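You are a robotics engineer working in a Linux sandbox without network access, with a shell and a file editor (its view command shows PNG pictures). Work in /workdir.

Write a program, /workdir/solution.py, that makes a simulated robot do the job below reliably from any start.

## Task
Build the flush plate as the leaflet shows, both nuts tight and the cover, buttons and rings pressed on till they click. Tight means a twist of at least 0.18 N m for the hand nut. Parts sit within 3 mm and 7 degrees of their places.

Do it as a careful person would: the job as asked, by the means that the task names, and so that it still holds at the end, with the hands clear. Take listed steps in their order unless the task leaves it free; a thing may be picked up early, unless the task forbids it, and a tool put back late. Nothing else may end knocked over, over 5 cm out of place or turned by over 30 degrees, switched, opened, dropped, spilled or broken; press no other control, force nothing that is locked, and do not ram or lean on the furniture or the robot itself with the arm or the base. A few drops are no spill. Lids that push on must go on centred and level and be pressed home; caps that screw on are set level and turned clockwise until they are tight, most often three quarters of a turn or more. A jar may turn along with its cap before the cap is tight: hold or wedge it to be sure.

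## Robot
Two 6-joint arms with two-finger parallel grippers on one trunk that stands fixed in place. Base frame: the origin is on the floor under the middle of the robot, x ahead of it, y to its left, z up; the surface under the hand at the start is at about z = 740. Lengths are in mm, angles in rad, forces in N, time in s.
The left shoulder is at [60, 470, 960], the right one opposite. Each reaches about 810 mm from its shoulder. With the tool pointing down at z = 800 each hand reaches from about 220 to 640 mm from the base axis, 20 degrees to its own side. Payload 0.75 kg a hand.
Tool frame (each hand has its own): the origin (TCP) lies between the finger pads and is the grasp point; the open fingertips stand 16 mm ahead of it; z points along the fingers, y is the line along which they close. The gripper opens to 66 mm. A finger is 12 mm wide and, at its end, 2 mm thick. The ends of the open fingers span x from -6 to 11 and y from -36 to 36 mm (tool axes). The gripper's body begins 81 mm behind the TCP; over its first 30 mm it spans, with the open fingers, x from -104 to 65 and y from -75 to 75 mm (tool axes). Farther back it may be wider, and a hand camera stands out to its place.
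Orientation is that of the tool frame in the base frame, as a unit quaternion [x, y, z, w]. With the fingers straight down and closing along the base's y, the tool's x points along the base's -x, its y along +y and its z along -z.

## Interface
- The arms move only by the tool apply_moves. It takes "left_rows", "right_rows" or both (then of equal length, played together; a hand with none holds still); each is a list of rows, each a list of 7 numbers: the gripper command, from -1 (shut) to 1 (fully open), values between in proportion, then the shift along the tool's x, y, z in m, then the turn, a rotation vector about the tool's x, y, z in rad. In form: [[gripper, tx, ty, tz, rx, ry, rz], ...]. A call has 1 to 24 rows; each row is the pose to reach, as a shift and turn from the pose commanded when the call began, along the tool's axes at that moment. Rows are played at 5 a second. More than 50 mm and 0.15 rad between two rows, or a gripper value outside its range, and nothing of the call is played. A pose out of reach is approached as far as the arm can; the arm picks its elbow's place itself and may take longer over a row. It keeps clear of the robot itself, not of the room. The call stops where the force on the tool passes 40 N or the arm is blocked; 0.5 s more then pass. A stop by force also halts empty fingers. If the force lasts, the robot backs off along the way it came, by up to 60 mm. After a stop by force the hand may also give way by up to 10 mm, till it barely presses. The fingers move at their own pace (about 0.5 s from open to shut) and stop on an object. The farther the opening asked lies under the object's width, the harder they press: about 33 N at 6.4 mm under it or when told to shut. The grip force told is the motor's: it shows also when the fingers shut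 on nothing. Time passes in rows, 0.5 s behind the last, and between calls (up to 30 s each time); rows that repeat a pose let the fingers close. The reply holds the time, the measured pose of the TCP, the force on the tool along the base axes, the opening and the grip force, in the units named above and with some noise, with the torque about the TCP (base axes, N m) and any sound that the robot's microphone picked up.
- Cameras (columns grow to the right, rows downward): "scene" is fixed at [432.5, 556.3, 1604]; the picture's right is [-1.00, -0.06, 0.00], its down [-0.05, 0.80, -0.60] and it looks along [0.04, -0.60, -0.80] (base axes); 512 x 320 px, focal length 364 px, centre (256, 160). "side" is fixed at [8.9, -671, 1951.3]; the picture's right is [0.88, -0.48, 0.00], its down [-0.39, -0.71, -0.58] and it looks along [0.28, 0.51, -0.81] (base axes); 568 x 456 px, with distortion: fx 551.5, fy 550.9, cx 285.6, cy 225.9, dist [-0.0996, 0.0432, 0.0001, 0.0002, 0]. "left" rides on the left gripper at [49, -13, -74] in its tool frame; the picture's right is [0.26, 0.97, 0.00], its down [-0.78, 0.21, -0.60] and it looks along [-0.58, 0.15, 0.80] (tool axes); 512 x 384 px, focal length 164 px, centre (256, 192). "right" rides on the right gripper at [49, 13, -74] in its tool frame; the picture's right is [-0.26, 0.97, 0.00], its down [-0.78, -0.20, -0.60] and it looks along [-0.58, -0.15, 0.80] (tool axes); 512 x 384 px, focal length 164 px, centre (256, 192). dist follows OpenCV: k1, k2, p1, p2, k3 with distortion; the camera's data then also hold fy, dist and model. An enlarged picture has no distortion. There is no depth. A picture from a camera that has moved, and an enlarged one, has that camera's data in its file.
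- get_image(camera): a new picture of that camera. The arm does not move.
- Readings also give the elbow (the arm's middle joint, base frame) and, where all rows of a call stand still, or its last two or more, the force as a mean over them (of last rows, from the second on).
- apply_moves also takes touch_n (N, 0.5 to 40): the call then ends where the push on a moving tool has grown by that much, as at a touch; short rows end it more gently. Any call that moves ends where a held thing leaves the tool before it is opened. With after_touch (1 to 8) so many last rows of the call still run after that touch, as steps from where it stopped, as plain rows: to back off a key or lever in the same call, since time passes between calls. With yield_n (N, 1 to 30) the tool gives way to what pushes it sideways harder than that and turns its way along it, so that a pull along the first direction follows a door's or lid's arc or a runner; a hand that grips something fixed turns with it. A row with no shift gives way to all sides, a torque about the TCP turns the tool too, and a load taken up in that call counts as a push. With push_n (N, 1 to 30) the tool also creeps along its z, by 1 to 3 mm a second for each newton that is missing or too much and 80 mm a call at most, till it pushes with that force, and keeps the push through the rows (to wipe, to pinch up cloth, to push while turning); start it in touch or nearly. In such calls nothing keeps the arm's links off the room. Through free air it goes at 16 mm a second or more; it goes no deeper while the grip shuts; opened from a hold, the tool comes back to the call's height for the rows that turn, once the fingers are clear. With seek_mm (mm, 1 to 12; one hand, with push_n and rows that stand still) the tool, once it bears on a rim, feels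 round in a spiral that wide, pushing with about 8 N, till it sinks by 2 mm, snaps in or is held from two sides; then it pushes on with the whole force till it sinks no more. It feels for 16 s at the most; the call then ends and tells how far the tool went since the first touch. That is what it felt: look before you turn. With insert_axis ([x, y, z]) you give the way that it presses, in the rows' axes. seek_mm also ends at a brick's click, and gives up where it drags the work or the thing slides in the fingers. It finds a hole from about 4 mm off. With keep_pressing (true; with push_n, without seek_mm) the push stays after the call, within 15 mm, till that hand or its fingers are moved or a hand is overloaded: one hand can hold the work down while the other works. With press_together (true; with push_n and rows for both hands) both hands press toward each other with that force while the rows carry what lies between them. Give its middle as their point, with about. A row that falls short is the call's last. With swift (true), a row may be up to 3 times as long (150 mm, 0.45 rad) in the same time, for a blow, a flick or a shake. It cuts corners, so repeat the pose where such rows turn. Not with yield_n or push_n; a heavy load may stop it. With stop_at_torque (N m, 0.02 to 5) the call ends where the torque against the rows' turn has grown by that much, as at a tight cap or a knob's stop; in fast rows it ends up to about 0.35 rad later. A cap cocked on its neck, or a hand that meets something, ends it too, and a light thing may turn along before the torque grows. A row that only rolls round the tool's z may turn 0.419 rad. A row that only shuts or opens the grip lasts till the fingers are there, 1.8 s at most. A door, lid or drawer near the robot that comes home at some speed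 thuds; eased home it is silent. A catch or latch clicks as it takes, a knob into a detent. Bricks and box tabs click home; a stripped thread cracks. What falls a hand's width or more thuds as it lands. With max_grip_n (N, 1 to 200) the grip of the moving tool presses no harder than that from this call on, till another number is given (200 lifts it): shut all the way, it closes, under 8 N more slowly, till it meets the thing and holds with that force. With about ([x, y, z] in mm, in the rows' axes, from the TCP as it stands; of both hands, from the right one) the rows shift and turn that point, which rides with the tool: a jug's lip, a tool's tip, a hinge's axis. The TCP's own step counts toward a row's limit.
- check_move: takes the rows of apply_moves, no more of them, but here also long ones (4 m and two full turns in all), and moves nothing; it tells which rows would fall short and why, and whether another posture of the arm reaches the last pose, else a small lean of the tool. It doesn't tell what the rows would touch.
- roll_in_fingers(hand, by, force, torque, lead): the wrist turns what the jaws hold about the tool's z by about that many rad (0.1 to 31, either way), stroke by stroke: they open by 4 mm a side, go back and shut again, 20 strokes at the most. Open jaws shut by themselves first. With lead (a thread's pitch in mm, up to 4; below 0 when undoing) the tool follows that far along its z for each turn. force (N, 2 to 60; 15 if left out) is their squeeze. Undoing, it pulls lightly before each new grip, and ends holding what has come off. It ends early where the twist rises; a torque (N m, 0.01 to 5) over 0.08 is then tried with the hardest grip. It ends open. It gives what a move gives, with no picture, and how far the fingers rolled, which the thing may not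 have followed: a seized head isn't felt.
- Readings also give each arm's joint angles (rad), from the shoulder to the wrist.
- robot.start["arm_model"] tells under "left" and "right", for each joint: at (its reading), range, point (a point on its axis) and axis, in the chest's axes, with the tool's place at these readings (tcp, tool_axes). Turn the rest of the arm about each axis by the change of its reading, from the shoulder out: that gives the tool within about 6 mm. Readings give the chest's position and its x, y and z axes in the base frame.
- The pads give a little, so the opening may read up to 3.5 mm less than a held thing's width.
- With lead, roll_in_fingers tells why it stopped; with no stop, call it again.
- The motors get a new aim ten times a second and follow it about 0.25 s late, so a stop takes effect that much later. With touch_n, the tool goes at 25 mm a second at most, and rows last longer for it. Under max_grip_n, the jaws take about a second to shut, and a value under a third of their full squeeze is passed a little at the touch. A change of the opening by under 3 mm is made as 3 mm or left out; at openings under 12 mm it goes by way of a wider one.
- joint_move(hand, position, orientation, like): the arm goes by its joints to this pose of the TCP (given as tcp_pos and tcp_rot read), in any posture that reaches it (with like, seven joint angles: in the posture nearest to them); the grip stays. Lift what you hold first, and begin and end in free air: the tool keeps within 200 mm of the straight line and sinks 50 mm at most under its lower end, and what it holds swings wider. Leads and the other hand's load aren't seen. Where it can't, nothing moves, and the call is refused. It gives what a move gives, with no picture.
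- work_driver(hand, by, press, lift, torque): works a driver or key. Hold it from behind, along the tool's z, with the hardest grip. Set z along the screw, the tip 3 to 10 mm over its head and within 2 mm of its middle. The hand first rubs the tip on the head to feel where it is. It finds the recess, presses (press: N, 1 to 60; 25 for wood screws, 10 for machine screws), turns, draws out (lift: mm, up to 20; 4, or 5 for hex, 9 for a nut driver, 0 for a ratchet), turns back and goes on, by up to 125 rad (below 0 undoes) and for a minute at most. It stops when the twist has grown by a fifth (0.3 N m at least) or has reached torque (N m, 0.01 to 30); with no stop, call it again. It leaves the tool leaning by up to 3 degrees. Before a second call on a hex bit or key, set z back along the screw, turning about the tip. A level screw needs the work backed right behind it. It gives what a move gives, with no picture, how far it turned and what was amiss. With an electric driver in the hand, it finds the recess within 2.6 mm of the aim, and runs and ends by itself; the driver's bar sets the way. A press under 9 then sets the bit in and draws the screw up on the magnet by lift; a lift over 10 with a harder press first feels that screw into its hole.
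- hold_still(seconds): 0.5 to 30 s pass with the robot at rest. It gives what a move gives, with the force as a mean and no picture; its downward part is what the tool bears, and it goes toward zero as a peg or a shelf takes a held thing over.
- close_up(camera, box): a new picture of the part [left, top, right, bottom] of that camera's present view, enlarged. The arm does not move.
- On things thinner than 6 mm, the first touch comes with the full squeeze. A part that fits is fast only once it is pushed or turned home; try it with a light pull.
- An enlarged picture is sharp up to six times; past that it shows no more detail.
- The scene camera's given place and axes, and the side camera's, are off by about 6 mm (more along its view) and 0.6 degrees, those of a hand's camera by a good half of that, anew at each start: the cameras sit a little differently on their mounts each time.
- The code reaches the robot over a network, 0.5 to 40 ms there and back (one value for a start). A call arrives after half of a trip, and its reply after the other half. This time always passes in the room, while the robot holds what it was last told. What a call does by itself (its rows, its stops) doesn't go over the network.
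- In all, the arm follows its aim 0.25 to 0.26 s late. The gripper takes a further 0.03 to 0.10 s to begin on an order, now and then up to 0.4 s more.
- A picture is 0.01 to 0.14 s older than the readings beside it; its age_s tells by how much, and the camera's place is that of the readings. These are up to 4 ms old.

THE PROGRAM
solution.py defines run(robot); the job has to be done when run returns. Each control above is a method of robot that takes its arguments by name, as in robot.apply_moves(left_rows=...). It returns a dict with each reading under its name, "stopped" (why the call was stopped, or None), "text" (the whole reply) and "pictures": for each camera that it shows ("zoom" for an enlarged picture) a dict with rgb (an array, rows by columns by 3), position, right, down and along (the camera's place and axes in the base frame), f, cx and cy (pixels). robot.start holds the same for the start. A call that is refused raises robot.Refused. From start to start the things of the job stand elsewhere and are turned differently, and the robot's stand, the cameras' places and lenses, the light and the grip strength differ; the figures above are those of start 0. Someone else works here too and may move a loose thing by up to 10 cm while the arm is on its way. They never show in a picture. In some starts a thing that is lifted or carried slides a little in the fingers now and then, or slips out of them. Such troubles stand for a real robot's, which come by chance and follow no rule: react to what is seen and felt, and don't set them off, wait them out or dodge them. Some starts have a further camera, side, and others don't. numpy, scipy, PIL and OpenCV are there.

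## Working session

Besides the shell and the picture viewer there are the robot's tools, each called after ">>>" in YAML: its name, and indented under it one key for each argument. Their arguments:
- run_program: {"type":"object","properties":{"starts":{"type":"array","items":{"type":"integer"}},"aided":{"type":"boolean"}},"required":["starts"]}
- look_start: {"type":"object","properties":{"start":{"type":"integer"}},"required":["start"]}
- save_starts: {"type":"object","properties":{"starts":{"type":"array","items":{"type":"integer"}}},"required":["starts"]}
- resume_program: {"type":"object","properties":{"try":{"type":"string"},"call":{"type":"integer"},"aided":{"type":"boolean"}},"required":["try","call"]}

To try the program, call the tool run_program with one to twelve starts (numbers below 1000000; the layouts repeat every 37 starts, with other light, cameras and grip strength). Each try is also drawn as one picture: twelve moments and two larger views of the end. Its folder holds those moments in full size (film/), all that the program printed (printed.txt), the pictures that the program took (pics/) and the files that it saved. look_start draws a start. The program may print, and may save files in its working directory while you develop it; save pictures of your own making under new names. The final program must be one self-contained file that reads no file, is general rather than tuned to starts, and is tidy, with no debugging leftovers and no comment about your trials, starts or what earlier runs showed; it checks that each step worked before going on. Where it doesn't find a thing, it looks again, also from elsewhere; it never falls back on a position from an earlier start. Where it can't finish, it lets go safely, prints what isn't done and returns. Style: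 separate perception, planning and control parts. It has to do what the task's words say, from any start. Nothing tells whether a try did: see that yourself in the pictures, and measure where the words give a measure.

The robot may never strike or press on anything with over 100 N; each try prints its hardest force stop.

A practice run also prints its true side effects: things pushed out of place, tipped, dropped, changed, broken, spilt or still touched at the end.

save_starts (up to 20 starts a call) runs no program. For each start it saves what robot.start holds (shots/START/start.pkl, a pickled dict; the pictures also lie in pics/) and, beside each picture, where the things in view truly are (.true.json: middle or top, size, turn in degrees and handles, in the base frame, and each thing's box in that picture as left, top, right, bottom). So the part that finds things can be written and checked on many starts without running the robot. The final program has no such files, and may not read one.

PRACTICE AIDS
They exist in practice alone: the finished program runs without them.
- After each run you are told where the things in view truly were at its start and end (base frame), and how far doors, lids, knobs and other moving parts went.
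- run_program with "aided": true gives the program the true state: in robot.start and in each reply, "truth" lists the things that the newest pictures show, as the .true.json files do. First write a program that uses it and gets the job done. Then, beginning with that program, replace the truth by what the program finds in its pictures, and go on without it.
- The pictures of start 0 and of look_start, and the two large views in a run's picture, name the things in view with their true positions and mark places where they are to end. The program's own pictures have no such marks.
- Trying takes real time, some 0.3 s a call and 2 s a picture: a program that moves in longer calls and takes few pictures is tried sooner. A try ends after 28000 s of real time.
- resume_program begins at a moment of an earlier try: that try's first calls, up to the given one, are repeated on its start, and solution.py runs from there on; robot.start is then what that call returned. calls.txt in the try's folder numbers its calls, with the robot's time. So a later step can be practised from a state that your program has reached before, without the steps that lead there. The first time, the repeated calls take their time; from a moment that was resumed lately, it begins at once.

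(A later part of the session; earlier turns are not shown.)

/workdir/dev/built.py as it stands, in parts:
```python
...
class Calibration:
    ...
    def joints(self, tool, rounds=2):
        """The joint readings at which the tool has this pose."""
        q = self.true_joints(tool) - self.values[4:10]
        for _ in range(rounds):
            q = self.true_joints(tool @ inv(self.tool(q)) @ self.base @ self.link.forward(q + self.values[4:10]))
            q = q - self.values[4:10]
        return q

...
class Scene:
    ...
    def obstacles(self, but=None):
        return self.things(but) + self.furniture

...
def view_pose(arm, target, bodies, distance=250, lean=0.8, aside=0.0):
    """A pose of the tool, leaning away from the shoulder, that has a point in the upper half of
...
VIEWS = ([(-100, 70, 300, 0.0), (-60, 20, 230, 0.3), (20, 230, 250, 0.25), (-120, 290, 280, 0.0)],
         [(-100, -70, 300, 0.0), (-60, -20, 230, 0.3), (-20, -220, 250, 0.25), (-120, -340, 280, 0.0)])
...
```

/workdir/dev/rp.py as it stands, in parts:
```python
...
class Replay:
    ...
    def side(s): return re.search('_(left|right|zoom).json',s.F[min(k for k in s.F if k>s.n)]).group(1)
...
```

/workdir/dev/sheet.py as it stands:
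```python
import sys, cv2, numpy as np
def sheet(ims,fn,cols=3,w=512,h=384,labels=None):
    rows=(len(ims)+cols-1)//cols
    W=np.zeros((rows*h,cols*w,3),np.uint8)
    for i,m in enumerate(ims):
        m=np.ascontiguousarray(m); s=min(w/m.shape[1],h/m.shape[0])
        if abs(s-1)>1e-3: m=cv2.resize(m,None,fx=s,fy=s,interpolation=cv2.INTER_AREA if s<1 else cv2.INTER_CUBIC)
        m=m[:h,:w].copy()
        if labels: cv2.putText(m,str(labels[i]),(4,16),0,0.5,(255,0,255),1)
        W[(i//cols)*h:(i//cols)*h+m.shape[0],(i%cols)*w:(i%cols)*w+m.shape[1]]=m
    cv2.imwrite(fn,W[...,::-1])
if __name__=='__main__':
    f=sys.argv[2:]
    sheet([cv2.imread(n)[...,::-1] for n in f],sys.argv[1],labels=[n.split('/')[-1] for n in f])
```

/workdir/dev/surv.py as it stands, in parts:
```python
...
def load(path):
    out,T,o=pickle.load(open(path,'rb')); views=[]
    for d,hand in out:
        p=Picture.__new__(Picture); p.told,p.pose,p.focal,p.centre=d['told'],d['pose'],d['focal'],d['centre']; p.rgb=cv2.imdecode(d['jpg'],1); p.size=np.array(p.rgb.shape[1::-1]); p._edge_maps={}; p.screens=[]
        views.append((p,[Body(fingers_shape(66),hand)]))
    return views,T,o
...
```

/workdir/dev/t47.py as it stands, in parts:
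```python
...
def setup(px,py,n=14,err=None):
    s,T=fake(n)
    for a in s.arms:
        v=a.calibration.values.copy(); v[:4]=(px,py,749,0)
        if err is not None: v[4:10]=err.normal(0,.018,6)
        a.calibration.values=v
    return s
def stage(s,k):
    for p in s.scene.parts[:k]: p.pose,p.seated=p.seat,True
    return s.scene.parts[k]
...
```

```bash
cd /workdir; sed -n 290,530p src/h_job.py; cat dev/job.py; cat dev/t62.py
```

```text
            part.pose = level(*part.pose[:2, 3], place[2, 3], yaw_of(part.pose))
            self.see_part(arm, part)

    def release(self, arm):
        part = arm.load
        arm.load, part.pose = None, arm.pose @ arm.hold
        arm.set_gap(arm.gap + 10)
        arm.go(raised(arm.pose, 40), pace=8)

    def bring(self, part):
        """Puts a part in its place, or on the way there where no arm can well do it in one move."""
        twins = [twin for twin in self.scene.lying if twin.kind is part.kind and not twin.seated]
        target, plans = part.at(part.rest + 2), []
        for planner, fair_cost in ((plan_direct, 4), (plan_relay, np.inf), (plan_righting, np.inf)):
            plans += [(move, twin, planner) for twin in twins for source in part.kind.readings(twin.pose)
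                      if (move := planner(self.arms, part.kind, source, target, self.scene.obstacles(twin)))]
            if any(plan[0].cost < fair_cost for plan in plans):
                break
        else:
            part.lose()
            raise Trouble('no hand can take the %s as it seems to lie' % part.name)
        move, twin, planner = min(plans, key=lambda plan: plan[0].cost)
        twin.pose, part.pose = part.pose, move.source
        self.take(part, move)
        if planner is plan_direct:
            self.insert(move.arm)
        else:
            self.set_down(move.arm, move.place)

    def secure(self):
        """Moves away from the board's front edge what a jolt could tip over it and off the counter."""
        for part in self.scene.lying:
            margin = put(part.pose, part.kind.middle)[0] - BOARD[0, 0]
            if margin < 1 + part.kind.height / 8 and not part.secured:
                part.secured = True
                if move := plan_aside(self.arms, part.kind, part.pose, self.scene.obstacles(part)):
                    self.take(part, move)
                    self.set_down(move.arm, move.place)

    # ----- Fastening -----

    def stroke(self, arm, tools, back, twist):
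        """Turns a nut along tool poses, from where the hand stands, and goes back along others."""
        start = tools[0]
        offset = (put(arm.pose, PINCH) - put(start, PINCH)).clip(-3, 3)
        onto = inv(start) @ shifted(start, offset - start[:3, 1] * (offset @ start[:3, 1]))
        arm.follow([arm.calibration.joints(tool @ onto) for tool in tools[1:]], rest=2, opening=0, push=3,
                   max_grip_n=NUT_SQUEEZE, stop_at_torque=twist)
        if abs(arm.gap - 2 * NUT.radius) > 2.5:
            arm.opening = arm.gap + 6
            arm.go(raised(arm.pose, 30), pace=6)
            raise Trouble('the fingers came off the nut')
        tight = 'torque' in (arm.stopped or '')
        reached = np.argmax([tool[:3, 1] @ arm.pose[:3, 1] for tool in tools])
        arm.follow([arm.calibration.joints(tool) for tool in back[reached::-1]], rest=1, opening=NUT_OPENING)
        return reached * STROKE_STEP, tight

    def tighten(self, nut):
        """Runs a nut down its stud, stroke by stroke, until it twice stands the twist."""
        _, tools, arm = min(((*plan_strokes(arm, nut.seat, self.scene.obstacles(nut)), arm) for arm in self.arms),
                            key=lambda plan: plan[0])
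        if tools is None:
            raise Lost('no hand can turn the ' + nut.name)
        height, arm.opening, nut.tries = nut.proud, NUT_OPENING, nut.tries + 1
        self.travel(arm, raised(tools[0], height + 34))
        self.look(arm, nut.corners(), close=True)
        arm.go(raised(tools[0], height + 20), pace=6)
        self.line_up(arm, raised(tools[0], height + 12), PINCH, 4, 1.5)
        self.lower(arm, raised(tools[0], height + 1), PINCH, 11)
        turned, looked, idle, lift, stood, first = 0.0, 0.0, 0.0, 0.0, 0, height
        while stood < 2:
            start = raised(tools[0], height)
            lift -= 0.4 * arm.miss(start, PINCH)[0]
            there, back = [[raised(tool, height + extra) for tool in tools] for extra in (0, lift)]
            angle, tight = self.stroke(arm, there, back, LEAST_TWIST if idle > 10 or nut.tries > 1 else TWIST)
            turned, height = turned + max(angle, 0.3), max(0, height - angle / (2 * np.pi))
            if tight or not angle or turned > looked + 2.8:
                self.see_part(arm, nut, (0.5, 0.5, 1), close=True)
                looked, height = turned, max(0, nut.proud)
            stood, idle = (stood + 1) * (tight and height < 1), (idle + angle) * (height < 1)
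            if turned > 2 * np.pi * (first - height + 4):
                raise Trouble('the %s does not get tight' % nut.name)
        arm.go(raised(arm.pose, 30), pace=6)

    @property
    def clicked(self):
        return any(arm.clicked for arm in self.arms)

    def hover(self, part, spot, gap):
        """Brings fingertips just over a spot on a part. Gives the arm, and the tool's pose on that spot."""
        arm, tool = plan_press(self.arms, spot, gap, self.scene.obstacles())
        if arm is None:
            raise Lost('no hand can press the ' + part.name)
        arm.opening = gap
        self.travel(arm, raised(tool, 28))
        self.look(arm, part.corners(), close=True)
        arm.go(raised(tool, 12), pace=6)
        self.line_up(arm, raised(tool, 2), TIP, 4, 1.2)
        return arm, tool

    @staticmethod
    def withdraw(arm):
        """Draws the fingers back along their length and opens them only then, since one that has
        slid into a gap would catch there and lift the work."""
        back = shifted(arm.pose, -10 * arm.pose[:3, 2])
        arm.go(back, raised(back, 27), pace=6)
        arm.set_gap(max(arm.opening, 44))

    def coax(self, ring):
        """Presses level a ring that has caught on the rim of its hole, and slides it in."""
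        inward = unit(((ring.seat - ring.pose)[:3, 3] + 20 * ring.pose[:3, 2]) * (1, 1, 0))
        high_side = unit(-inward @ ring.pose[:3, :2]) * (ring.kind.radius - 3)
        arm, tool = self.hover(ring, put(ring.pose, (*high_side, ring.kind.height)), 0)
        self.lower(arm, tool, TIP, limit=3)
        arm.bear([arm.calibration.joints(tool)] * 3, 5, TIP)
        drags = [turn(Z * 0.5 * np.sin(1.5 * k)) @ inward * 0.3 * k for k in range(14)]
        arm.bear([arm.q] * len(drags), 2.5, TIP, drags)
        arm.ease()
        self.withdraw(arm)
        self.see_part(arm, ring, (2, 2, 3), 0.08)

    def touch(self, arm, tool, leeway):
        """Sets the fingertips lightly on their spot, and anew where they land too far to one side."""
        for _ in range(6):
            if arm.astray(tool) < leeway:
                arm.bear([arm.calibration.joints(tool)] * 3, [2, 4, 4], TIP)
                if arm.astray(tool) < leeway:
                    return
                arm.go(raised(tool, 6), pace=6)
            self.line_up(arm, raised(tool, 2), TIP, 4)
        self.withdraw(arm)
        raise Trouble('the fingertips do not land on their spot')

    def press(self, part):
        """Presses a part with the fingertips, harder and harder, until it clicks. On a ring they stand
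        near its outer edge, since one that slips inward wedges beside the button.

        A part that stands several full presses without a sound counts as home if it looks so."""
        gap, leeway = (2 * part.kind.radius - 6, 1.2) if part.kind in RINGS else (0, 4.0)
        arm, tool = self.hover(part, put(part.at(part.pose[2, 3]), Z * part.kind.height), gap)
        self.touch(arm, tool, leeway)
        posture = arm.calibration.joints(tool)
        for force in range(8, 36, 4):
            arm.bear([posture] * 3, [force - 2, force, force], TIP)
            if self.clicked or arm.stopped or arm.astray(tool) > 2 * leeway:
                break
        part.tries += force > 24
        arm.bear([posture] * 3, [force / 2, 0, 0], TIP)
        self.withdraw(arm)
        self.see_part(arm, part, (1, 1, 1.5), 0.02)
        if not (part.in_place and (self.clicked or part.tries >= 3 and part.proud < 0.5)):
            raise Trouble('the %s did not click home' % part.name)

    # ----- The job -----

    def persist(self, step, failure):
        """Does a step till it tells of success, and starts over from how things lie after a trouble."""
        for _ in range(10):
            try:
                self.empty_hands()
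                if step():
                    return
            except self.troubles as trouble:
                print('Trying again: %s.' % trouble)
        raise Lost(failure)

    def advance(self, part):
        """Takes a part on from where it is, and fastens it if it gets to its place. Tells whether it did."""
        if part.pose is None:
            self.take_stock(part)
        if not part.in_place:
            (self.coax if part.round_button(part.pose) else self.bring)(part)
        if part.in_place:
            if part.kind is NUT:
                self.secure()
                self.tighten(part)
            elif part.rest > part.seat[2, 3]:
                self.press(part)
            part.pose, part.seated = part.seat, True
        return part.seated

    def fit(self, part):
        for arm in self.arms:
            arm.clicked = False
        self.persist(partial(self.advance, part), 'the %s could not be fitted' % part.name)

    def empty_hands(self):
        """Sets down what a hand still holds, and notes what it has dropped."""
        for arm in self.arms:
            if arm.load and arm.gap < 4:
                arm.load.last_seen, arm.load = arm.pose @ arm.hold, None
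            elif (ring := arm.load) and ring.round_button(arm.pose @ arm.hold):
                self.release(arm)
                self.see_part(arm, ring, (2, 2, 3), 0.08)
            elif arm.load:
                self.set_down(arm, plan_rest(arm, self.scene.obstacles()))

    def inspect(self, parts):
        """Looks over fitted parts from three sides, and loses those that do not show in their places."""
        pictures = self.look_closer(Z * 25, 65)
        for part in parts:
            evidence = self.scene.evidence(pictures, part.kind, part.pose, self.scene.things(part))[0]
            if evidence is not None and evidence < DOUBTFUL:
                part.lose()
        return True

    def assemble(self, parts):
        """Fits parts in their order, looks them over, and fits again what has come off."""
        for part in parts:
            self.fit(part)
        for _ in range(3):
            self.persist(partial(self.inspect, parts), 'the work could not be looked over')
            loose = [part for part in parts if not part.seated]
            if not loose:
                break
            for part in loose:
                self.fit(part)

    def build(self):
        self.get_bearings()
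        hidden = [part.kind for part in self.scene.parts].index(COVER)
        try:
            self.assemble(self.scene.parts[:hidden])
            self.assemble(self.scene.parts[hidden:])
            print('The flush plate is built.')
        except Lost as reason:
            print('Not done: %s. Still to fit: %s.'
                  % (reason, ', '.join(part.name for part in self.scene.parts if not part.seated)))
        for step in [self.empty_hands] * 2 + [partial(self.park, arm) for arm in self.arms] * 2:
            try:
                step()
            except self.troubles as trouble:
                print('While clearing up: %s.' % trouble)


def run(robot):
    Builder(robot).build()
"""dev wrappers: prints, pictures, truth"""
from harness import *
import functools,traceback
B=Builder
NOW={'show':True}
def say(s,*a): print('[%d]'%s.robot.n,*a)
def tell(s,p,at=None):
    if not hasattr(s.robot,'last_truth') or getattr(s,'o',None) is None: return
    c=[t for t in s.robot.last_truth if t['name']==TRUTH.get(p.name,p.name)]; at=p.seat[:3,3] if at is None else at
    if c:
        t=min(c,key=lambda t:norm(t['centre']-s.o-at)); print('     truth',p.name,t['centre']-s.o,'yaw',t['yaw'],'tilt',t['tilt'],np.array(t['foot_top_z'])-749)
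def show(s,a,pic,tag,extra=()):
    if not NOW['show']: return
    im=draw(pic,s.scene.things()+s.scene.hand(a)+list(extra),scale=1.5 if pic.size[0]<700 else 1,spacing=6,im=None if pic.size[0]>=700 else None) if 0 else draw(pic,s.scene.things()+s.scene.hand(a)+list(extra),scale=2 if pic.size[0]<700 else 1,spacing=6)
    cv2.imwrite('v%04d_%s.jpg'%(s.robot.n,tag),im[...,::-1])
def wrapm(cls,name):
    def deco(f):
        orig=getattr(cls,name)
        setattr(cls,name,lambda s,*a,**k:f(orig,s,*a,**k))
    return deco
@wrapm(Arm,'_read')
def _(o,s,r):
    o(s,r)
    if r.get('stopped'): print('   STOP',r['stopped'],'F',s.force,'T',r[s.side+'_ft_torque'])
    if r.get('heard'): print('   HEARD',repr(r['heard']))
@wrapm(Scene,'locate')
def _(o,s,a,pics,close=False):
    MS.clear(); o(s,a,pics,close); NOW['pics']=pics; m=max(MS,key=lambda m:m.share)
    if m.share<.5 or norm(m.step[:3])>3 or close: print('      locate',a.side,m.step*MR,'share %.2f n %d'%(m.share,m.count),'tries',len(MS))
    MS.clear()
MS=[]
@wrapm(Match,'__init__')
def _(o,s,*a,**k):
    o(s,*a,**k); MS.append(s); del MS[:-12]; s.count=0
@wrapm(Scene,'match_part')
def _(o,s,pics,p,*r,**k):
    m=o(s,pics,p,*r,**k); NOW['m']=m; return m
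@wrapm(Scene,'match_load')
def _(o,s,*r,**k):
    m=o(s,*r,**k); NOW['m']=m; return m
@wrapm(Scene,'locate_by_load')
def _(o,s,a,pics):
    o(s,a,pics); m=MS[-1]; print('      watch',m.step*MR,'share %.2f n %d'%(m.share,m.count),'sd',np.sqrt(np.diag(m.cov_after))*MR)
    if NOW['show']: cv2.imwrite('v%04d_watch.jpg'%a.robot.n,draw(pics[0],s.things()+s.hand(a),scale=2,spacing=6)[...,::-1])
    return m
@wrapm(Scene,'search')
def _(o,s,pics,kind,toppled=False,*r,**k):
    t=time.process_time(); f=o(s,pics,kind,toppled,*r,**k)
    print('    search',[n for n,v in KINDS.items() if v is kind][0],'toppled' if toppled else '','%.1fs'%(time.process_time()-t),' | '.join('%.2f %s t%.0f'%(e,np.round(p[:3,3]).astype(int),np.degrees(tilt_of(p))) for e,p in f[:3])); return f
@wrapm(Part,'lose')
def _(o,s,*r): print('   LOSE',s.name); o(s,*r)
@wrapm(B,'see_part')
def _(o,s,a,p,*r,**k):
    try: return o(s,a,p,*r,**k)
    finally:
        m=NOW['m']; say(s,'  part',p.name,m.step*MR,'share %.2f n %d'%(m.share,m.count),None if p.pose is None else p.pose[:3,3]); show(s,a,NOW['pics'][1],'part')
        if p.pose is not None: tell(s,p,p.pose[:3,3])
@wrapm(B,'see_load')
def _(o,s,a,*r,**k):
    o(s,a,*r,**k); m=NOW['m']; A=np.kron(np.eye(2),a.pose[:3,:3]); P=a.pose@a.hold
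    say(s,'  held',A.T@m.step*MR,'share %.2f n %d'%(m.share,m.count),'at',P[:3,3],'axis',P[:2,2]*1e3,'gap',a.gap); show(s,a,m.pictures[0],'held')
    if a.load.kind is COVER: print('     believed',put(P,Z*18.5)); tell(s,a.load); print('     plate',[np.array(t['centre'])-s.o for t in getattr(s.robot,'last_truth',[]) if t['name']=='back plate'])
@wrapm(B,'line_up')
def _(o,s,a,g,pt,*r,**k):
    n=s.robot.n; o(s,a,g,pt,*r,**k); h,e=a.miss(g,pt); say(s,'    up %d h %.1f'%(s.robot.n-n,h),e*MR)
@wrapm(B,'lower')
def _(o,s,a,g,pt,*r,**k):
    n=s.robot.n; h=o(s,a,g,pt,*r,**k); say(s,'    low %d h %.1f'%(s.robot.n-n,h),a.miss(raised(g,h),pt)[1]*MR,'Fz',a.force[2]); return h
@wrapm(Arm,'rub')
def _(o,s,g,pt,w,*r,**k):
    x=o(s,g,pt,w,*r,**k); print('        rub',w,'h %.1f'%s.miss(g,pt)[0],'Fz',s.force[2]); return x
@wrapm(B,'take')
def _(o,s,p,m):
    say(s,'TAKE',p.name,m.arm.side,'tilt',round(np.degrees(np.arccos(-m.take[2,2]))),'w',m.grip.width,'cost %.1f'%m.cost,'from',p.pose[:3,3],'to',m.place[:3,3]); o(s,p,m)
@wrapm(B,'stroke')
def _(o,s,a,tools,back,tw):
    r=o(s,a,tools,back,tw); c=[c for c in s.robot.calls[-4:] if 'stop_at_torque' in c[1]][-1][2]
    say(s,'    stroke %.2f'%r[0],r[1],'gap',c[a.side+'_finger_gap'],'Tz',c[a.side+'_ft_torque'][2],'Fz',c[a.side+'_force'][2],'back',a.miss(back[0],PINCH)[0].round(1)); return r
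@wrapm(B,'tighten')
def _(o,s,n):
    dump(s,'tighten '+n.name); say(s,'TIGHTEN',n.name)
    if NOW.get('skip'): return
    o(s,n)
@wrapm(B,'press')
def _(o,s,p): say(s,'PRESS',p.name); o(s,p)
@wrapm(B,'coax')
def _(o,s,p): say(s,'COAX',p.name,p.pose[:3,3],'axis',p.pose[:2,2]*1e3); o(s,p)
@wrapm(Arm,'fix_aim')
def _(o,s):
    p=s.pose; o(s); print('   fix_aim',s.side,s.aim_known,step_between(p,s.pose)*MR)
@wrapm(B,'survey')
def _(o,s,*a):
    say(s,'SURVEY',*a); pics=o(s,*a)
    if pics and NOW['show']: sheet([draw(p,s.scene.things(),scale=1,spacing=8) for p in pics],'v%04d_survey.jpg'%s.robot.n,cols=3,w=640,h=480)
    return pics
@wrapm(B,'look_closer')
def _(o,s,*a):
    say(s,'CLOSER',*a); pics=o(s,*a)
    if NOW['show']: sheet([draw(p,s.scene.things(),scale=1,spacing=8) for p in pics],'v%04d_closer.jpg'%s.robot.n,cols=3,w=512,h=384)
    return pics
@wrapm(Scene,'evidence')
def _(o,s,pics,kind,pose,bodies):
    r=o(s,pics,kind,pose,bodies)
    if NOW.get('insp'): print('    evidence',[n for n,v in KINDS.items() if v is kind][0],pose[:3,3],'%.2f'%(r[0] or -1),r[1][:3,3])
    return r
@wrapm(B,'inspect')
def _(o,s,parts):
    if parts[0].kind is BRACE and s.scene.parts[7].seated: return True
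    dump(s,'inspect'); say(s,'INSPECT'); NOW['insp']=1; r=o(s,parts); NOW['insp']=0; return r
@wrapm(Arm,'follow')
def _(o,s,postures,*r,**k):
    drops=NOW.get('drops',{})
    if s.load and drops.get(s.load.name) and len(postures)>8 and k.get('rest')==1:
        drops[s.load.name]-=1; rng=NOW['rng']; n=int(len(postures)*rng.uniform(.15,.85)); postures=list(postures)
        o(s,postures[:n]); print('   DROP',s.load.name,(s.pose@s.hold)[:3,3]); s.opening=min(66,s.gap+14); o(s,postures[n:n+2]); s.set_gap(0); s.stopped='dropped'
        return False
    return o(s,postures,*r,**k)
@wrapm(B,'fit')
def _(o,s,p):
    if p.seated: return
    if NOW.get('until')==p.name: raise KeyboardInterrupt
    dump(s,'fit '+p.name); say(s,'FIT',p.name,'cpu %.0f'%time.process_time(),time.strftime('%H:%M:%S'),'clock',s.robot.calls[-1][2].get('clock'))
    if not NOW.get('goon'): return o(s,p)
    try: o(s,p)
    except Lost as e: print('Not done (going on):',e)
def byname(s): return {p.name:p for p in s.scene.parts}
def go(robot,run=None,ck=None,first=None,**opt):
    NOW.update(opt); NOW['rng']=np.random.default_rng(int(abs(robot.start['left_tcp_pos'][0]*10))+opt.get('seed',0)); out=sys.stdout; sys.stdout=open('o.txt','w',buffering=1)
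    if run:
        s=restore(robot,run,ck); s.get_bearings=lambda:None; B.get_bearings=lambda s:None; del s.get_bearings
    else:
        s=B(Log(robot)); s.o=origin(robot.start['truth']) if robot.start.get('truth') else None
    try:
        if first: first(s)
        s.build()
    except KeyboardInterrupt: pass
    except Exception: traceback.print_exc(file=sys.stdout); traceback.print_exc(file=out)
    s.robot.save(); sys.stdout.flush(); sys.stdout=out
    print(''.join(l[:90].strip()+'; ' for l in open('o.txt') if any(k in l for k in ('Not done','is built'))),'calls',s.robot.n,'MB',__import__('resource').getrusage(0).ru_maxrss//1024)
def from_truth(s,T,parts):
    T=list(T)
    for p in parts:
        c=[t for t in T if t['name']==TRUTH.get(p.name,p.name)]
        if p.pose is not None: c.sort(key=lambda t:norm(t['centre'][:2]-s.o[:2]-p.pose[:2,3]))
        if not c: print('no truth for',p.name); continue
        t=c[0]; T.remove(t)
        p.pose=level(t['centre'][0]-s.o[0],t['centre'][1]-s.o[1],t['foot_top_z'][0]-749,0 if p.kind.round else np.radians(t['yaw']+90))
"""wrist pitch at every picture of the self-contained runs"""
from rp import *
link={}
for side in ('left','right'):
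    a=Arm(type('R',(),{'start':shot(444011)[0]}),side); link[side]=a
rows=[]
for d in sorted(glob.glob('/workdir/runs/0[5-7]*_start*')):
    if not os.path.exists(d+'/pics'): continue
    best=(9,)
    for f in glob.glob(d+'/pics/*t.json'):
        side=f.split('_')[-1][:-5]
        if side not in link: continue
        j=json.load(open(f)); a=link[side]; R=np.array([j['right'],j['down'],j['along']]).T
        q=a.link.inverse(frame(j['position'],R)@inv(a.told_mount))
        best=min(best,(round(q[4],2),round(q[3],2),os.path.basename(f)))
    if best[0]<.4: print(os.path.basename(d),best)
```

```bash
cd /workdir; cat dev/t47.py; echo ------; cat dev/t49.py; echo -----; cat dev/t61.py; echo ----; cat dev/rp.py; grep -n "class Calibration" -A75 src/d_see.py
```

```text
"""planner sweep over board places for every part, in the state in which it is fitted"""
from offline import *
import itertools
def setup(px,py,n=14,err=None):
    s,T=fake(n)
    for a in s.arms:
        v=a.calibration.values.copy(); v[:4]=(px,py,749,0)
        if err is not None: v[4:10]=err.normal(0,.018,6)
        a.calibration.values=v
    return s
def stage(s,k):
    for p in s.scene.parts[:k]: p.pose,p.seated=p.seat,True
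    return s.scene.parts[k]
def plan(s,p):
    for pl in (plan_direct,plan_relay):
        m=pl(s.arms,p.kind,p.pose,p.at(p.rest+2),s.scene.obstacles(p))
        if m: return pl.__name__[5:]+' '+txt(m)
    return 'NONE'
if __name__=='__main__':
  for px in (572,522):
    for py in (-85,-35,15,65,115):
        s=setup(px,py); p=stage(s,7); t=time.time(); print(px,py,p.pose[:3,3],plan(s,p),'%.0fs'%(time.time()-t))
------
"""planner sweep: all parts, random arrangement and joint offsets, over the board places"""
from t47 import *
seed=int(sys.argv[1]); rng=np.random.default_rng(seed); only=[int(k) for k in sys.argv[4].split(',')] if len(sys.argv)>4 else range(12)
for px in eval(sys.argv[2]):
  for py in eval(sys.argv[3]):
    n=int(rng.integers(24)); s=setup(px,py,n,rng); out=[]; t=time.time()
    for k,p in enumerate(s.scene.parts):
        if p.pose is None or k not in only: out.append('?'*(p.pose is None))
        else:
            r=plan(s,p); out.append(r.replace('direct ','').replace('relay ','*'))
            if p.kind is NUT:
                c=[plan_strokes(a,p.seat,s.scene.obstacles(p)) for a in s.arms]; j=int(c[1][0]<c[0][0]); tools=c[j][1]
                out.append('[%s %s]'%('lr'[j],'NONE' if tools is None else '%d %d'%(round(np.degrees(np.arccos(-tools[0][2,2]))),np.degrees(STROKE_STEP*(len(tools)-1)))))
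            elif p.rest>p.seat[2,3]:
                p.pose=p.at(p.rest); a,tool=plan_press(s.arms,p.pose[:3,3]+Z*p.kind.height,2*p.kind.radius-8 if p.kind in RINGS else 0,s.scene.obstacles())
                out.append('(%s)'%('NONE' if a is None else a.side[0]+str(round(np.degrees(np.arccos(-tool[2,2]))))))
        p.pose,p.seated=p.seat,True
    print(px,py,'n%d'%n,' '.join(o for o in out if o),'%.0fs'%(time.time()-t),flush=True)
-----
from rp import *
s,pics=begin('064_start555026'); R=s.robot; a=s.arms[0]
P=s.scene.parts
for p in P[:10]: p.pose,p.seated=p.seat,True
def pic(n,run=None):
    d=data(files(run)[n] if run else R.F[n]); return a._placed(d)
def look(ns,close=True,gap=66):
    a.gap=gap; ps=[pic(n) for n in ns]; s.scene.locate(a,ps,close); return ps
P[9].pose=None;P[9].seated=False
look((634,635),gap=50);look((637,638),gap=0);look((648,649),gap=44)
P[9].pose,P[9].seated=P[9].seat,True
look((695,696),gap=0);look((704,705),gap=44);look((707,708),False);look((716,717),False,58);look((720,721),False,58);look((724,725,726),True,58)
look((740,741),False,66);look((743,744),gap=51)
P[10].pose,P[10].seated=P[10].seat,True
look((754,755),gap=51)
ring=P[11]; ring.pose=ring.at(42)
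ps=look((801,802),gap=39)
os.makedirs("/workdir/runs/064_start555026",exist_ok=True); os.chdir("/workdir/runs/064_start555026"); s.robot.n=749; s.o=np.array([571,68,749.]); dump(s,"press")
m=s.scene.match_part(ps[1:],ring,(2,2,1),.02); print('ring in 802',m.step*MR,m.share)
print('tip at hover',put(a.pose,TIP),'y axis',a.pose[:3,1],'z',a.pose[:3,2])
ims=[draw(ps[1],s.scene.things()+s.scene.hand(a),scale=1.5)]
for run in ('065','066','067'):
    F=files(run+'_start555026'); n=[k for k in F if 'left' in F[k]][-1]; p=pic(n,run+'_start555026')
    y=unit(a.pose[:3,1]*(1,1,0)); x=np.cross(y,Z); d=put(a.pose,TIP)-ring.seat[:3,3]
    print(run,'believed tip off seat: along %.1f across %.1f z %.1f'%(d@x,d@y,d[2]))
    p.screens=s.scene.hand(a)
    m=Match([p],[ring],spread((2,2,1),.01),ring.pose[:3,3],s.scene.things(ring)); print('   ring seen off its place: along %.1f across %.1f z %.1f'%(m.step[:3]@x,m.step[:3]@y,m.step[2]),m.share)
    im=draw(p,s.scene.things()+s.scene.hand(a),scale=8,spacing=1.5)[105*8:195*8,196*8:316*8]; ims.append(cv2.resize(im,(768,576),interpolation=cv2.INTER_AREA))
cv2.imwrite('/tmp/s.png',np.vstack([np.hstack(ims[:2]),np.hstack(ims[2:])])[...,::-1])
----
"""offline replay of the pictures of a self-contained run"""
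from harness import *
import re
def files(run): return {int(os.path.basename(f)[:-5].split('_')[0]):f for f in glob.glob('/workdir/runs/%s/pics/*.json'%run) if 'true' not in f and not os.path.basename(f).startswith('000')}
def data(f): return dict(json.load(open(f)),rgb=cv2.imread(f[:-5]+'.png')[...,::-1])
class Replay:
    Refused=Trouble
    def __init__(s,run):
        s.F=files(run); s.start=shot(int(run.split('start')[1]))[0]; s.n=0
    def nxt(s): s.n=min(k for k in s.F if k>s.n); return data(s.F[s.n])
    def side(s): return re.search('_(left|right|zoom).json',s.F[min(k for k in s.F if k>s.n)]).group(1)
    def get_image(s,camera): return {'pictures':{camera:s.nxt()}}
    def close_up(s,camera,box): return {'pictures':{'zoom':s.nxt()}}
def survey(s):
    R=s.robot; pics=[]
    for k in range(8):
        a=s.arms[R.side()=='right']; p=a.mosaic(); s.scene.locate(a,[p]); pics.append(s.scene.prepare(a,p))
    return pics
def begin(run):
    s=Builder(Replay(run)); s.get_bearings(); return s,survey(s)
238:class Calibration:
239-    """Where one hand truly is in the work frame, learnt from where its camera is found to be.
240-
241-    The unknowns are the work frame's place and turn (4), an offset of each joint (6) and the
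242-    error of the camera's mount (6). What they leave over varies smoothly with the posture, and
243-    drifts from sight to sight, since the plate and the board lie loose."""
244-
245-    LEFT_OVER, JITTER, REACH = spread(0.8, 0.005), spread(0.1, 0.0007), 0.4
246-    DRIFT, JUMP = spread((0.25, 0.25, 0.12), (0.0003, 0.0003, 0.0008)), spread((8, 8, 2), (0.008, 0.008, 0.02))
247-
248-    def __init__(self, link, place, mount, mount_cov):
249-        self.link, self.mount = link, mount
250-        self.guess = np.r_[place[:3, 3], yaw_of(place), np.zeros(12)]
251-        self.prior = np.diag(np.r_[14, 14, 2, 0.03, [0.03] * 6, np.zeros(6)] ** 2)
252-        self.prior[10:, 10:] = mount_cov
253-        self.values, self.sights, self.drifted = self.guess, [], 0
254-        self.postures, self.slopes = np.zeros((0, 6)), np.zeros((0, 16))
255-        self.pulls, self.inverse = np.zeros((0, 6)), np.zeros((0, 0))
256-
257-    @property
258-    def base(self):
259-        """The base frame in the work frame."""
260-        return inv(level(*self.values[:4]))
261-
262-    @property
263-    def camera_in_tool(self):
264-        return nudged(self.mount, self.values[10:])
265-
266-    def _nominal(self, q):
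267-        """The camera's pose by the unknowns alone, and its slopes in them."""
268-        base, q = self.base, q + self.values[4:10]
269-        tool = self.link.forward(q)
270-        camera = tool @ self.camera_in_tool
271-        axes, tool_axes = np.kron(np.eye(2), base[:3, :3]), np.kron(np.eye(2), tool[:3, :3])
272-        place = -np.c_[np.eye(6)[:, :3], np.r_[np.cross(Z, camera[:3, 3] - self.values[:3]), Z]]
273-        return base @ camera, axes @ np.hstack([place, self.link.jacobian(q, camera[:3, 3]), tool_axes])
274-
275-    def _likeness(self, q):
276-        return np.exp(-0.5 * ((self.postures - q) ** 2).sum(1) / self.REACH ** 2)
277-
278-    def camera(self, q):
279-        nominal = self.base @ self.link.forward(q + self.values[4:10]) @ self.camera_in_tool
280-        return nudged(nominal, self.LEFT_OVER @ (self._likeness(q) @ self.pulls))
281-
282-    def camera_cov(self, q):
283-        slopes = self._nominal(q)[1]
284-        shared = slopes @ self.prior @ self.slopes.T + np.kron(self._likeness(q), self.LEFT_OVER)
285-        return slopes @ self.prior @ slopes.T + self.LEFT_OVER + self.JITTER - shared @ self.inverse @ shared.T
286-
287-    def tool(self, q):
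288-        return self.camera(q) @ inv(self.camera_in_tool)
289-
290-    def true_joints(self, tool):
291-        return self.link.inverse(inv(self.base) @ tool)
292-
293-    def joints(self, tool, rounds=2):
294-        """The joint readings at which the tool has this pose."""
295-        q = self.true_joints(tool) - self.values[4:10]
296-        for _ in range(rounds):
297-            q = self.true_joints(tool @ inv(self.tool(q)) @ self.base @ self.link.forward(q + self.values[4:10]))
298-            q = q - self.values[4:10]
299-        return q
300-
301-    def learn(self, q, camera, information, jumped=False):
302-        """Takes in that the camera was found at this pose while the joints read q."""
303-        self.drifted = self.drifted + (self.JUMP if jumped else self.DRIFT)
304-        self.sights.append((q, camera, np.linalg.inv(information + np.linalg.inv(spread(50, 0.3))) + self.JITTER,
305-                            self.drifted))
306-        if len(self.sights) > 36:
307-            postures = np.array([sight[0] for sight in self.sights])
308-            del self.sights[np.argmin([norm(postures[k + 1:] - postures[k], axis=1).min() for k in range(32)])]
309-        self.postures = np.array([sight[0] for sight in self.sights])
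310-        since = [self.drifted - sight[3] for sight in self.sights]
311-        noise = np.kron([self._likeness(posture) for posture in self.postures], self.LEFT_OVER)
312-        noise += np.block([[np.minimum(a, b) for a in since] for b in since])
313-        for k, sight in enumerate(self.sights):
```

```bash
cd /workdir/dev; cat > t63.py <<'E'
"""wrist pitch of the view poses"""
from t47 import *
for px in (522,547,572):
  for py in (-85,-35,15,65,115):
    s=setup(px,py); stage(s,7); out=[]
    for a in s.arms:
        r=[]
        for lean in (.8,.7,.6,.5):
            spot=(0,50*np.sign(a.link.shoulder[1]),30)
            q=a.calibration.joints(view_pose(a,spot,s.scene.obstacles(),290,lean))
            r.append('%.2f'%(q[4]*np.sign(np.cos(q[3]))))
        out.append(a.side[0]+' '+' '.join(r))
    low=9
    for a,views in zip(s.arms,VIEWS):
        for aside in (0,.5,-.5):
            for x,y,d,l in views:
                q=a.calibration.joints(view_pose(a,(x,y,0),s.scene.obstacles(),d,l,aside)); low=min(low,q[4]*np.sign(np.cos(q[3])))
    print(px,py,' | '.join(out),'survey least %.2f'%low)
a=s.arms[0]; print(a.link.low,a.link.high)
E
python t63.py
```

```text
522 -85 l 0.19 0.41 0.64 0.88 | r 0.06 0.28 0.49 0.69 survey least 0.85
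522 -35 l 0.13 0.36 0.58 0.81 | r 0.08 0.31 0.52 0.73 survey least 0.89
522 15 l 0.10 0.32 0.54 0.75 | r 0.12 0.34 0.56 0.78 survey least 0.93
522 65 l 0.07 0.29 0.50 0.71 | r 0.16 0.39 0.62 0.85 survey least 0.88
522 115 l 0.05 0.27 0.48 0.68 | r 0.22 0.45 0.69 0.94 survey least 0.82
547 -85 l 0.21 0.44 0.68 0.92 | r 0.07 0.30 0.51 0.72 survey least 0.89
547 -35 l 0.16 0.39 0.61 0.84 | r 0.10 0.33 0.54 0.76 survey least 0.93
547 15 l 0.12 0.34 0.56 0.78 | r 0.14 0.37 0.59 0.81 survey least 0.97
547 65 l 0.08 0.31 0.52 0.73 | r 0.19 0.42 0.65 0.89 survey least 0.92
547 115 l 0.06 0.29 0.50 0.70 | r 0.25 0.48 0.73 0.99 survey least 0.85
572 -85 l 0.24 0.48 0.72 0.98 | r 0.09 0.32 0.53 0.74 survey least 0.93
572 -35 l 0.19 0.42 0.65 0.88 | r 0.12 0.35 0.57 0.79 survey least 0.97
572 15 l 0.14 0.37 0.59 0.81 | r 0.16 0.39 0.62 0.85 survey least 1.01
572 65 l 0.10 0.33 0.55 0.76 | r 0.22 0.45 0.68 0.93 survey least 0.97
572 115 l 0.08 0.30 0.52 0.72 | r 0.28 0.52 0.77 1.05 survey least 0.89
[-3.05 -3.19  0.12 -3.05 -1.83 -3.06] [ 3.05 -0.15  2.91  3.05  2.2   3.05]
```

```bash
cd /workdir; ls runs/071_start444011 | head; grep -n -i "reach" runs/071_start444011/calls.txt | cut -c1-400 | head -8; grep -l -i "reach" runs/0[5-7]*/calls.txt | head -30
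```

```text
calls.txt
film
film.png
pics
printed.txt
solution.py
```

```bash
cd /workdir; head -5 runs/071_start444011/calls.txt | cut -c1-300; grep -rl -i "out of reach" runs --include=*.txt | head; python - <<'E'
import pickle,glob
fs=sorted(glob.glob('/workdir/runs/*/*.pkl'))
print(len(fs),fs[-8:])
E
cat dev/harness.py | head -80
```

```text
1 1.2 s joint_move
2 4.3 s apply_moves
3 4.3 s get_image
4 4.4 s close_up
5 4.4 s close_up
runs/038_start23/o.txt
runs/044_start48/o.txt
runs/055_start174/o.txt
runs/064_start555024/printed.txt
runs/029_start6/printed.txt
runs/053_start86/o.txt
runs/073_start444011/printed.txt
runs/061_start333024/printed.txt
runs/071_start205561/printed.txt
1124 ['/workdir/runs/055_start26/ck_0000_fit_cover_plate.pkl', '/workdir/runs/055_start26/log.pkl', '/workdir/runs/055_start63/ck_0000_fit_cover_plate.pkl', '/workdir/runs/055_start63/log.pkl', '/workdir/runs/064_start555026/ck_0749_press.pkl', '/workdir/runs/070_start555026/ck_0887_fit_small_trim_ring.pkl', '/workdir/runs/070_start555026/ck_0902_inspect.pkl', '/workdir/runs/070_start555026/log.pkl']
"""dev harness: logging, checkpoints, resume"""
import sys,pickle,os,time,io,json,glob
sys.path.insert(0,'/workdir/dev')
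import built
from built import *
from sheet import sheet
np.set_printoptions(precision=2,suppress=True,linewidth=200)
MR=np.array([1,1,1,1e3,1e3,1e3])
KINDS={n:v for n,v in vars(built).items() if isinstance(v,Kind)}
class Log:
    def __init__(s,robot,first=0):
        s._r=robot; s.start=robot.start; s.Refused=robot.Refused; s.calls=[('start',{},robot.start,None)]; s.first=first; s.tag=None; s.truth={}; s._t(robot.start)
    def _t(s,r):
        if r.get('truth'): s.last_truth=r['truth']
    @property
    def n(s): return s.first+len(s.calls)-1
    def __getattr__(s,k):
        f=getattr(s._r,k)
        def g(**kw):
            r=f(**kw); s._t(r); c=dict(r)
            if c.get('pictures'):
                c['pictures']={n:dict(p,rgb=cv2.imencode('.jpg',p['rgb'],[1,97])[1]) for n,p in c['pictures'].items()}
            s.calls.append((k,kw,c,s.tag)); return r
        return g
    def save(s): pickle.dump((s.first,s.calls),open('log.pkl','wb'))
def load_log(run):
    first,calls=pickle.load(open((glob.glob('/workdir/runs/%s/log.pkl'%run) or glob.glob('/workdir/runs/%s*/log.pkl'%run))[0],'rb'))
    for c in calls[1:]:
        for p in (c[2].get('pictures') or {}).values(): p['rgb']=cv2.imdecode(p['rgb'],1)
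    return first,calls
def dump(job,name):
    ids={id(v):('kind',n) for n,v in KINDS.items()}; ids.update({id(v.shape):('shape',n) for n,v in KINDS.items()}); ids[id(job.robot)]=('robot',''); ids[id(job.robot.Refused)]=('refused','')
    class P(pickle.Pickler):
        def persistent_id(s,o): return ids.get(id(o))
    P(open('ck_%04d_%s.pkl'%(job.robot.n,name.replace(' ','_')),'wb')).dump(job)
def restore(robot,run,name):
    f=sorted(glob.glob('/workdir/runs/%s/ck_*%s*.pkl'%(run,name)) or glob.glob('/workdir/runs/%s*/ck_*%s*.pkl'%(run,name)))[-1]; R=Log(robot,int(f.split('ck_')[1][:4])) if robot else None
    class U(pickle.Unpickler):
        def persistent_load(s,i): return R if i[0]=='robot' else (robot.Refused if robot else Trouble) if i[0]=='refused' else KINDS[i[1]] if i[0]=='kind' else KINDS[i[1]].shape
    job=U(open(f,'rb')).load()
    for p in job.scene.parts: p.__dict__.setdefault('secured',False); p.__dict__.setdefault('sought_at',[]); p.__dict__.setdefault('leeway',1.6 if p.kind in RINGS else 3.)
    job.troubles=(Trouble,robot.Refused if robot else Trouble,np.linalg.LinAlgError)
    for a in job.arms:
        if robot and not hasattr(a,'aim_known'):
            a.link.low[2]=.12; a._read(robot.start if a.side+'_tcp_pos' in robot.start else robot.hold_still(seconds=.5)); a._guess_aim(1)
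    return job
def draw(pic,bodies,screens=(),scale=2,spacing=4,im=None,col=(0,255,0)):
    if im is None: im=cv2.resize(pic.rgb.clip(0,255).astype(np.uint8),None,fx=scale,fy=scale,interpolation=cv2.INTER_CUBIC)
    o=Outline(pic,bodies,screens,spacing)
    for p,w in zip(o.pixels,o.weights):
        cv2.circle(im,tuple(int(round(x*16)) for x in ((p+.5)*scale-.5)),int(7*scale),col if w>.9 else (255,0,255),-1,cv2.LINE_AA,4)
    return im
def shot(n):
    s=pickle.load(open('/workdir/shots/%d/start.pkl'%n,'rb')); T=list({(t['name'],tuple(t['centre'])):t for f in glob.glob('/workdir/shots/%d/pics/*.true.json'%n) for t in json.load(open(f))['things']}.values())
    return s,T
def origin(T):
    for name,d in (('back plate',(0,0)),('flush plate board',(30,-10))):
        for t in T:
            if t['name']==name: return np.array([t['centre'][0]-d[0],t['centre'][1]-d[1],749.])
TRUTH={'far hand nut':'hand nut','near hand nut':'hand nut','spring on the red rod':'return spring','spring on the blue rod':'return spring'}
```

```bash
cd /workdir; grep -i -h "out of reach" runs/073_start444011/printed.txt runs/064_start555024/printed.txt runs/061_start333024/printed.txt runs/071_start205561/printed.txt runs/029_start6/printed.txt | cut -c1-500 | head; cd dev; python - <<'E'
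import pickle,glob
n=0
for f in sorted(glob.glob('/workdir/runs/0[345]*/log.pkl')):
    try: first,calls=pickle.load(open(f,'rb'))
    except Exception as e: continue
    for i,c in enumerate(calls):
        ks=[k for k in c[2] if 'reach' in k]
        if ks:
            n+=1
            if n<25: print(f.split('/')[3],first+i,c[0],[len(v) for k,v in c[1].items() if 'rows' in k],[(k,c[2][k]) for k in ks])
print(n)
E
```

```text
left hand out of reach, approached as far as the arm can: row 24 (row 24: joint 4 at its end (1 is at the shoulder); short by 23.0 mm and 0.14 rad)
['stopped', 'text', 'clock', 'left_tcp_pos', 'left_tcp_rot', 'left_force', 'left_ft_torque', 'left_finger_gap', 'left_grip_force', 'left_joint angles', 'left_elbow', 'left hand out of reach, approached as far as the arm can', 'right_tcp_pos', 'right_tcp_rot', 'right_force', 'right_ft_torque', 'right_finger_gap', 'right_grip_force', 'right_joint angles', 'right_elbow', "left joints allow a turn about the tool's z of", 'chest position', 'chest axes', 'pictures', 'arm_model']
Trying again: the place for the cross brace is out of reach as it is held.
Trying again: the place for the cross brace is out of reach as it is held.
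Trying again: the place for the cover plate is out of reach as it is held.
    raise Trouble('the place of the %s is out of reach' % arm.load.name)
built.Trouble: the place of the large trim ring is out of reach
039_start3 767 apply_moves [10] [('right hand out of reach, approached as far as the arm can', "row 7 (row 7: the arm would meet the robot's body; short by 12.0 mm and 0.0 rad)")]
039_start3 770 apply_moves [16] [('right hand out of reach, approached as far as the arm can', "row 12 (row 12: the arm would meet the robot's body; short by 4.0 mm and 0.0 rad)")]
039_start3 771 apply_moves [4] [('right hand out of reach, approached as far as the arm can', "row 1 (row 1: the arm would meet the robot's body; short by 25.0 mm and 0.017 rad)")]
039_start3 772 apply_moves [3] [('right hand out of reach, approached as far as the arm can', "row 1 (row 1: the arm would meet the robot's body; short by 26.0 mm and 0.035 rad)")]
039_start3 773 apply_moves [2] [('right hand out of reach, approached as far as the arm can', "row 1 (row 1: the arm would meet the robot's body; short by 5.0 mm and 0.052 rad)")]
039_start3 774 apply_moves [2] [('right hand out of reach, approached as far as the arm can', "row 1 (row 1: the arm would meet the robot's body; short by 6.0 mm and 0.07 rad)")]
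039_start3 775 apply_moves [2] [('right hand out of reach, approached as far as the arm can', "row 1 (row 1: the arm would meet the robot's body; short by 6.0 mm and 0.07 rad)")]
039_start3 776 apply_moves [2] [('right hand out of reach, approached as far as the arm can', "row 1 (row 1: the arm would meet the robot's body; short by 6.0 mm and 0.07 rad)")]
039_start3 777 apply_moves [2] [('right hand out of reach, approached as far as the arm can', "row 1 (row 1: the arm would meet the robot's body; short by 6.0 mm and 0.07 rad)")]
039_start3 778 apply_moves [2] [('right hand out of reach, approached as far as the arm can', "row 1 (row 1: the arm would meet the robot's body; short by 6.0 mm and 0.07 rad)")]
039_start3 779 apply_moves [2] [('right hand out of reach, approached as far as the arm can', "row 1 (row 1: the arm would meet the robot's body; short by 6.0 mm and 0.07 rad)")]
039_start3 780 apply_moves [2] [('right hand out of reach, approached as far as the arm can', "row 1 (row 1: the arm would meet the robot's body; short by 7.0 mm and 0.07 rad)")]
039_start3 781 apply_moves [2] [('right hand out of reach, approached as far as the arm can', "row 1 (row 1: the arm would meet the robot's body; short by 6.0 mm and 0.07 rad)")]
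039_start3 782 apply_moves [2] [('right hand out of reach, approached as far as the arm can', "row 1 (row 1: the arm would meet the robot's body; short by 6.0 mm and 0.052 rad)")]
039_start3 783 apply_moves [2] [('right hand out of reach, approached as far as the arm can', "row 1 (row 1: the arm would meet the robot's body; short by 6.0 mm and 0.052 rad)")]
039_start3 784 apply_moves [2] [('right hand out of reach, approached as far as the arm can', "row 1 (row 1: the arm would meet the robot's body; short by 6.0 mm and 0.052 rad)")]
039_start3 785 apply_moves [2] [('right hand out of reach, approached as far as the arm can', "row 1 (row 1: the arm would meet the robot's body; short by 6.0 mm and 0.052 rad)")]
039_start3 786 apply_moves [2] [('right hand out of reach, approached as far as the arm can', "row 1 (row 1: the arm would meet the robot's body; short by 6.0 mm and 0.052 rad)")]
039_start3 787 apply_moves [2] [('right hand out of reach, approached as far as the arm can', "row 1 (row 1: the arm would meet the robot's body; short by 7.0 mm and 0.052 rad)")]
039_start3 788 apply_moves [2] [('right hand out of reach, approached as far as the arm can', "row 1 (row 1: the arm would meet the robot's body; short by 6.0 mm and 0.052 rad)")]
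039_start3 789 apply_moves [2] [('right hand out of reach, approached as far as the arm can', "row 1 (row 1: the arm would meet the robot's body; short by 7.0 mm and 0.052 rad)")]
039_start3 790 apply_moves [2] [('right hand out of reach, approached as far as the arm can', "row 1 (row 1: the arm would meet the robot's body; short by 6.0 mm and 0.052 rad)")]
039_start3 791 apply_moves [2] [('right hand out of reach, approached as far as the arm can', "row 1 (row 1: the arm would meet the robot's body; short by 6.0 mm and 0.052 rad)")]
039_start3 792 apply_moves [2] [('right hand out of reach, approached as far as the arm can', "row 1 (row 1: the arm would meet the robot's body; short by 7.0 mm and 0.052 rad)")]
43
```

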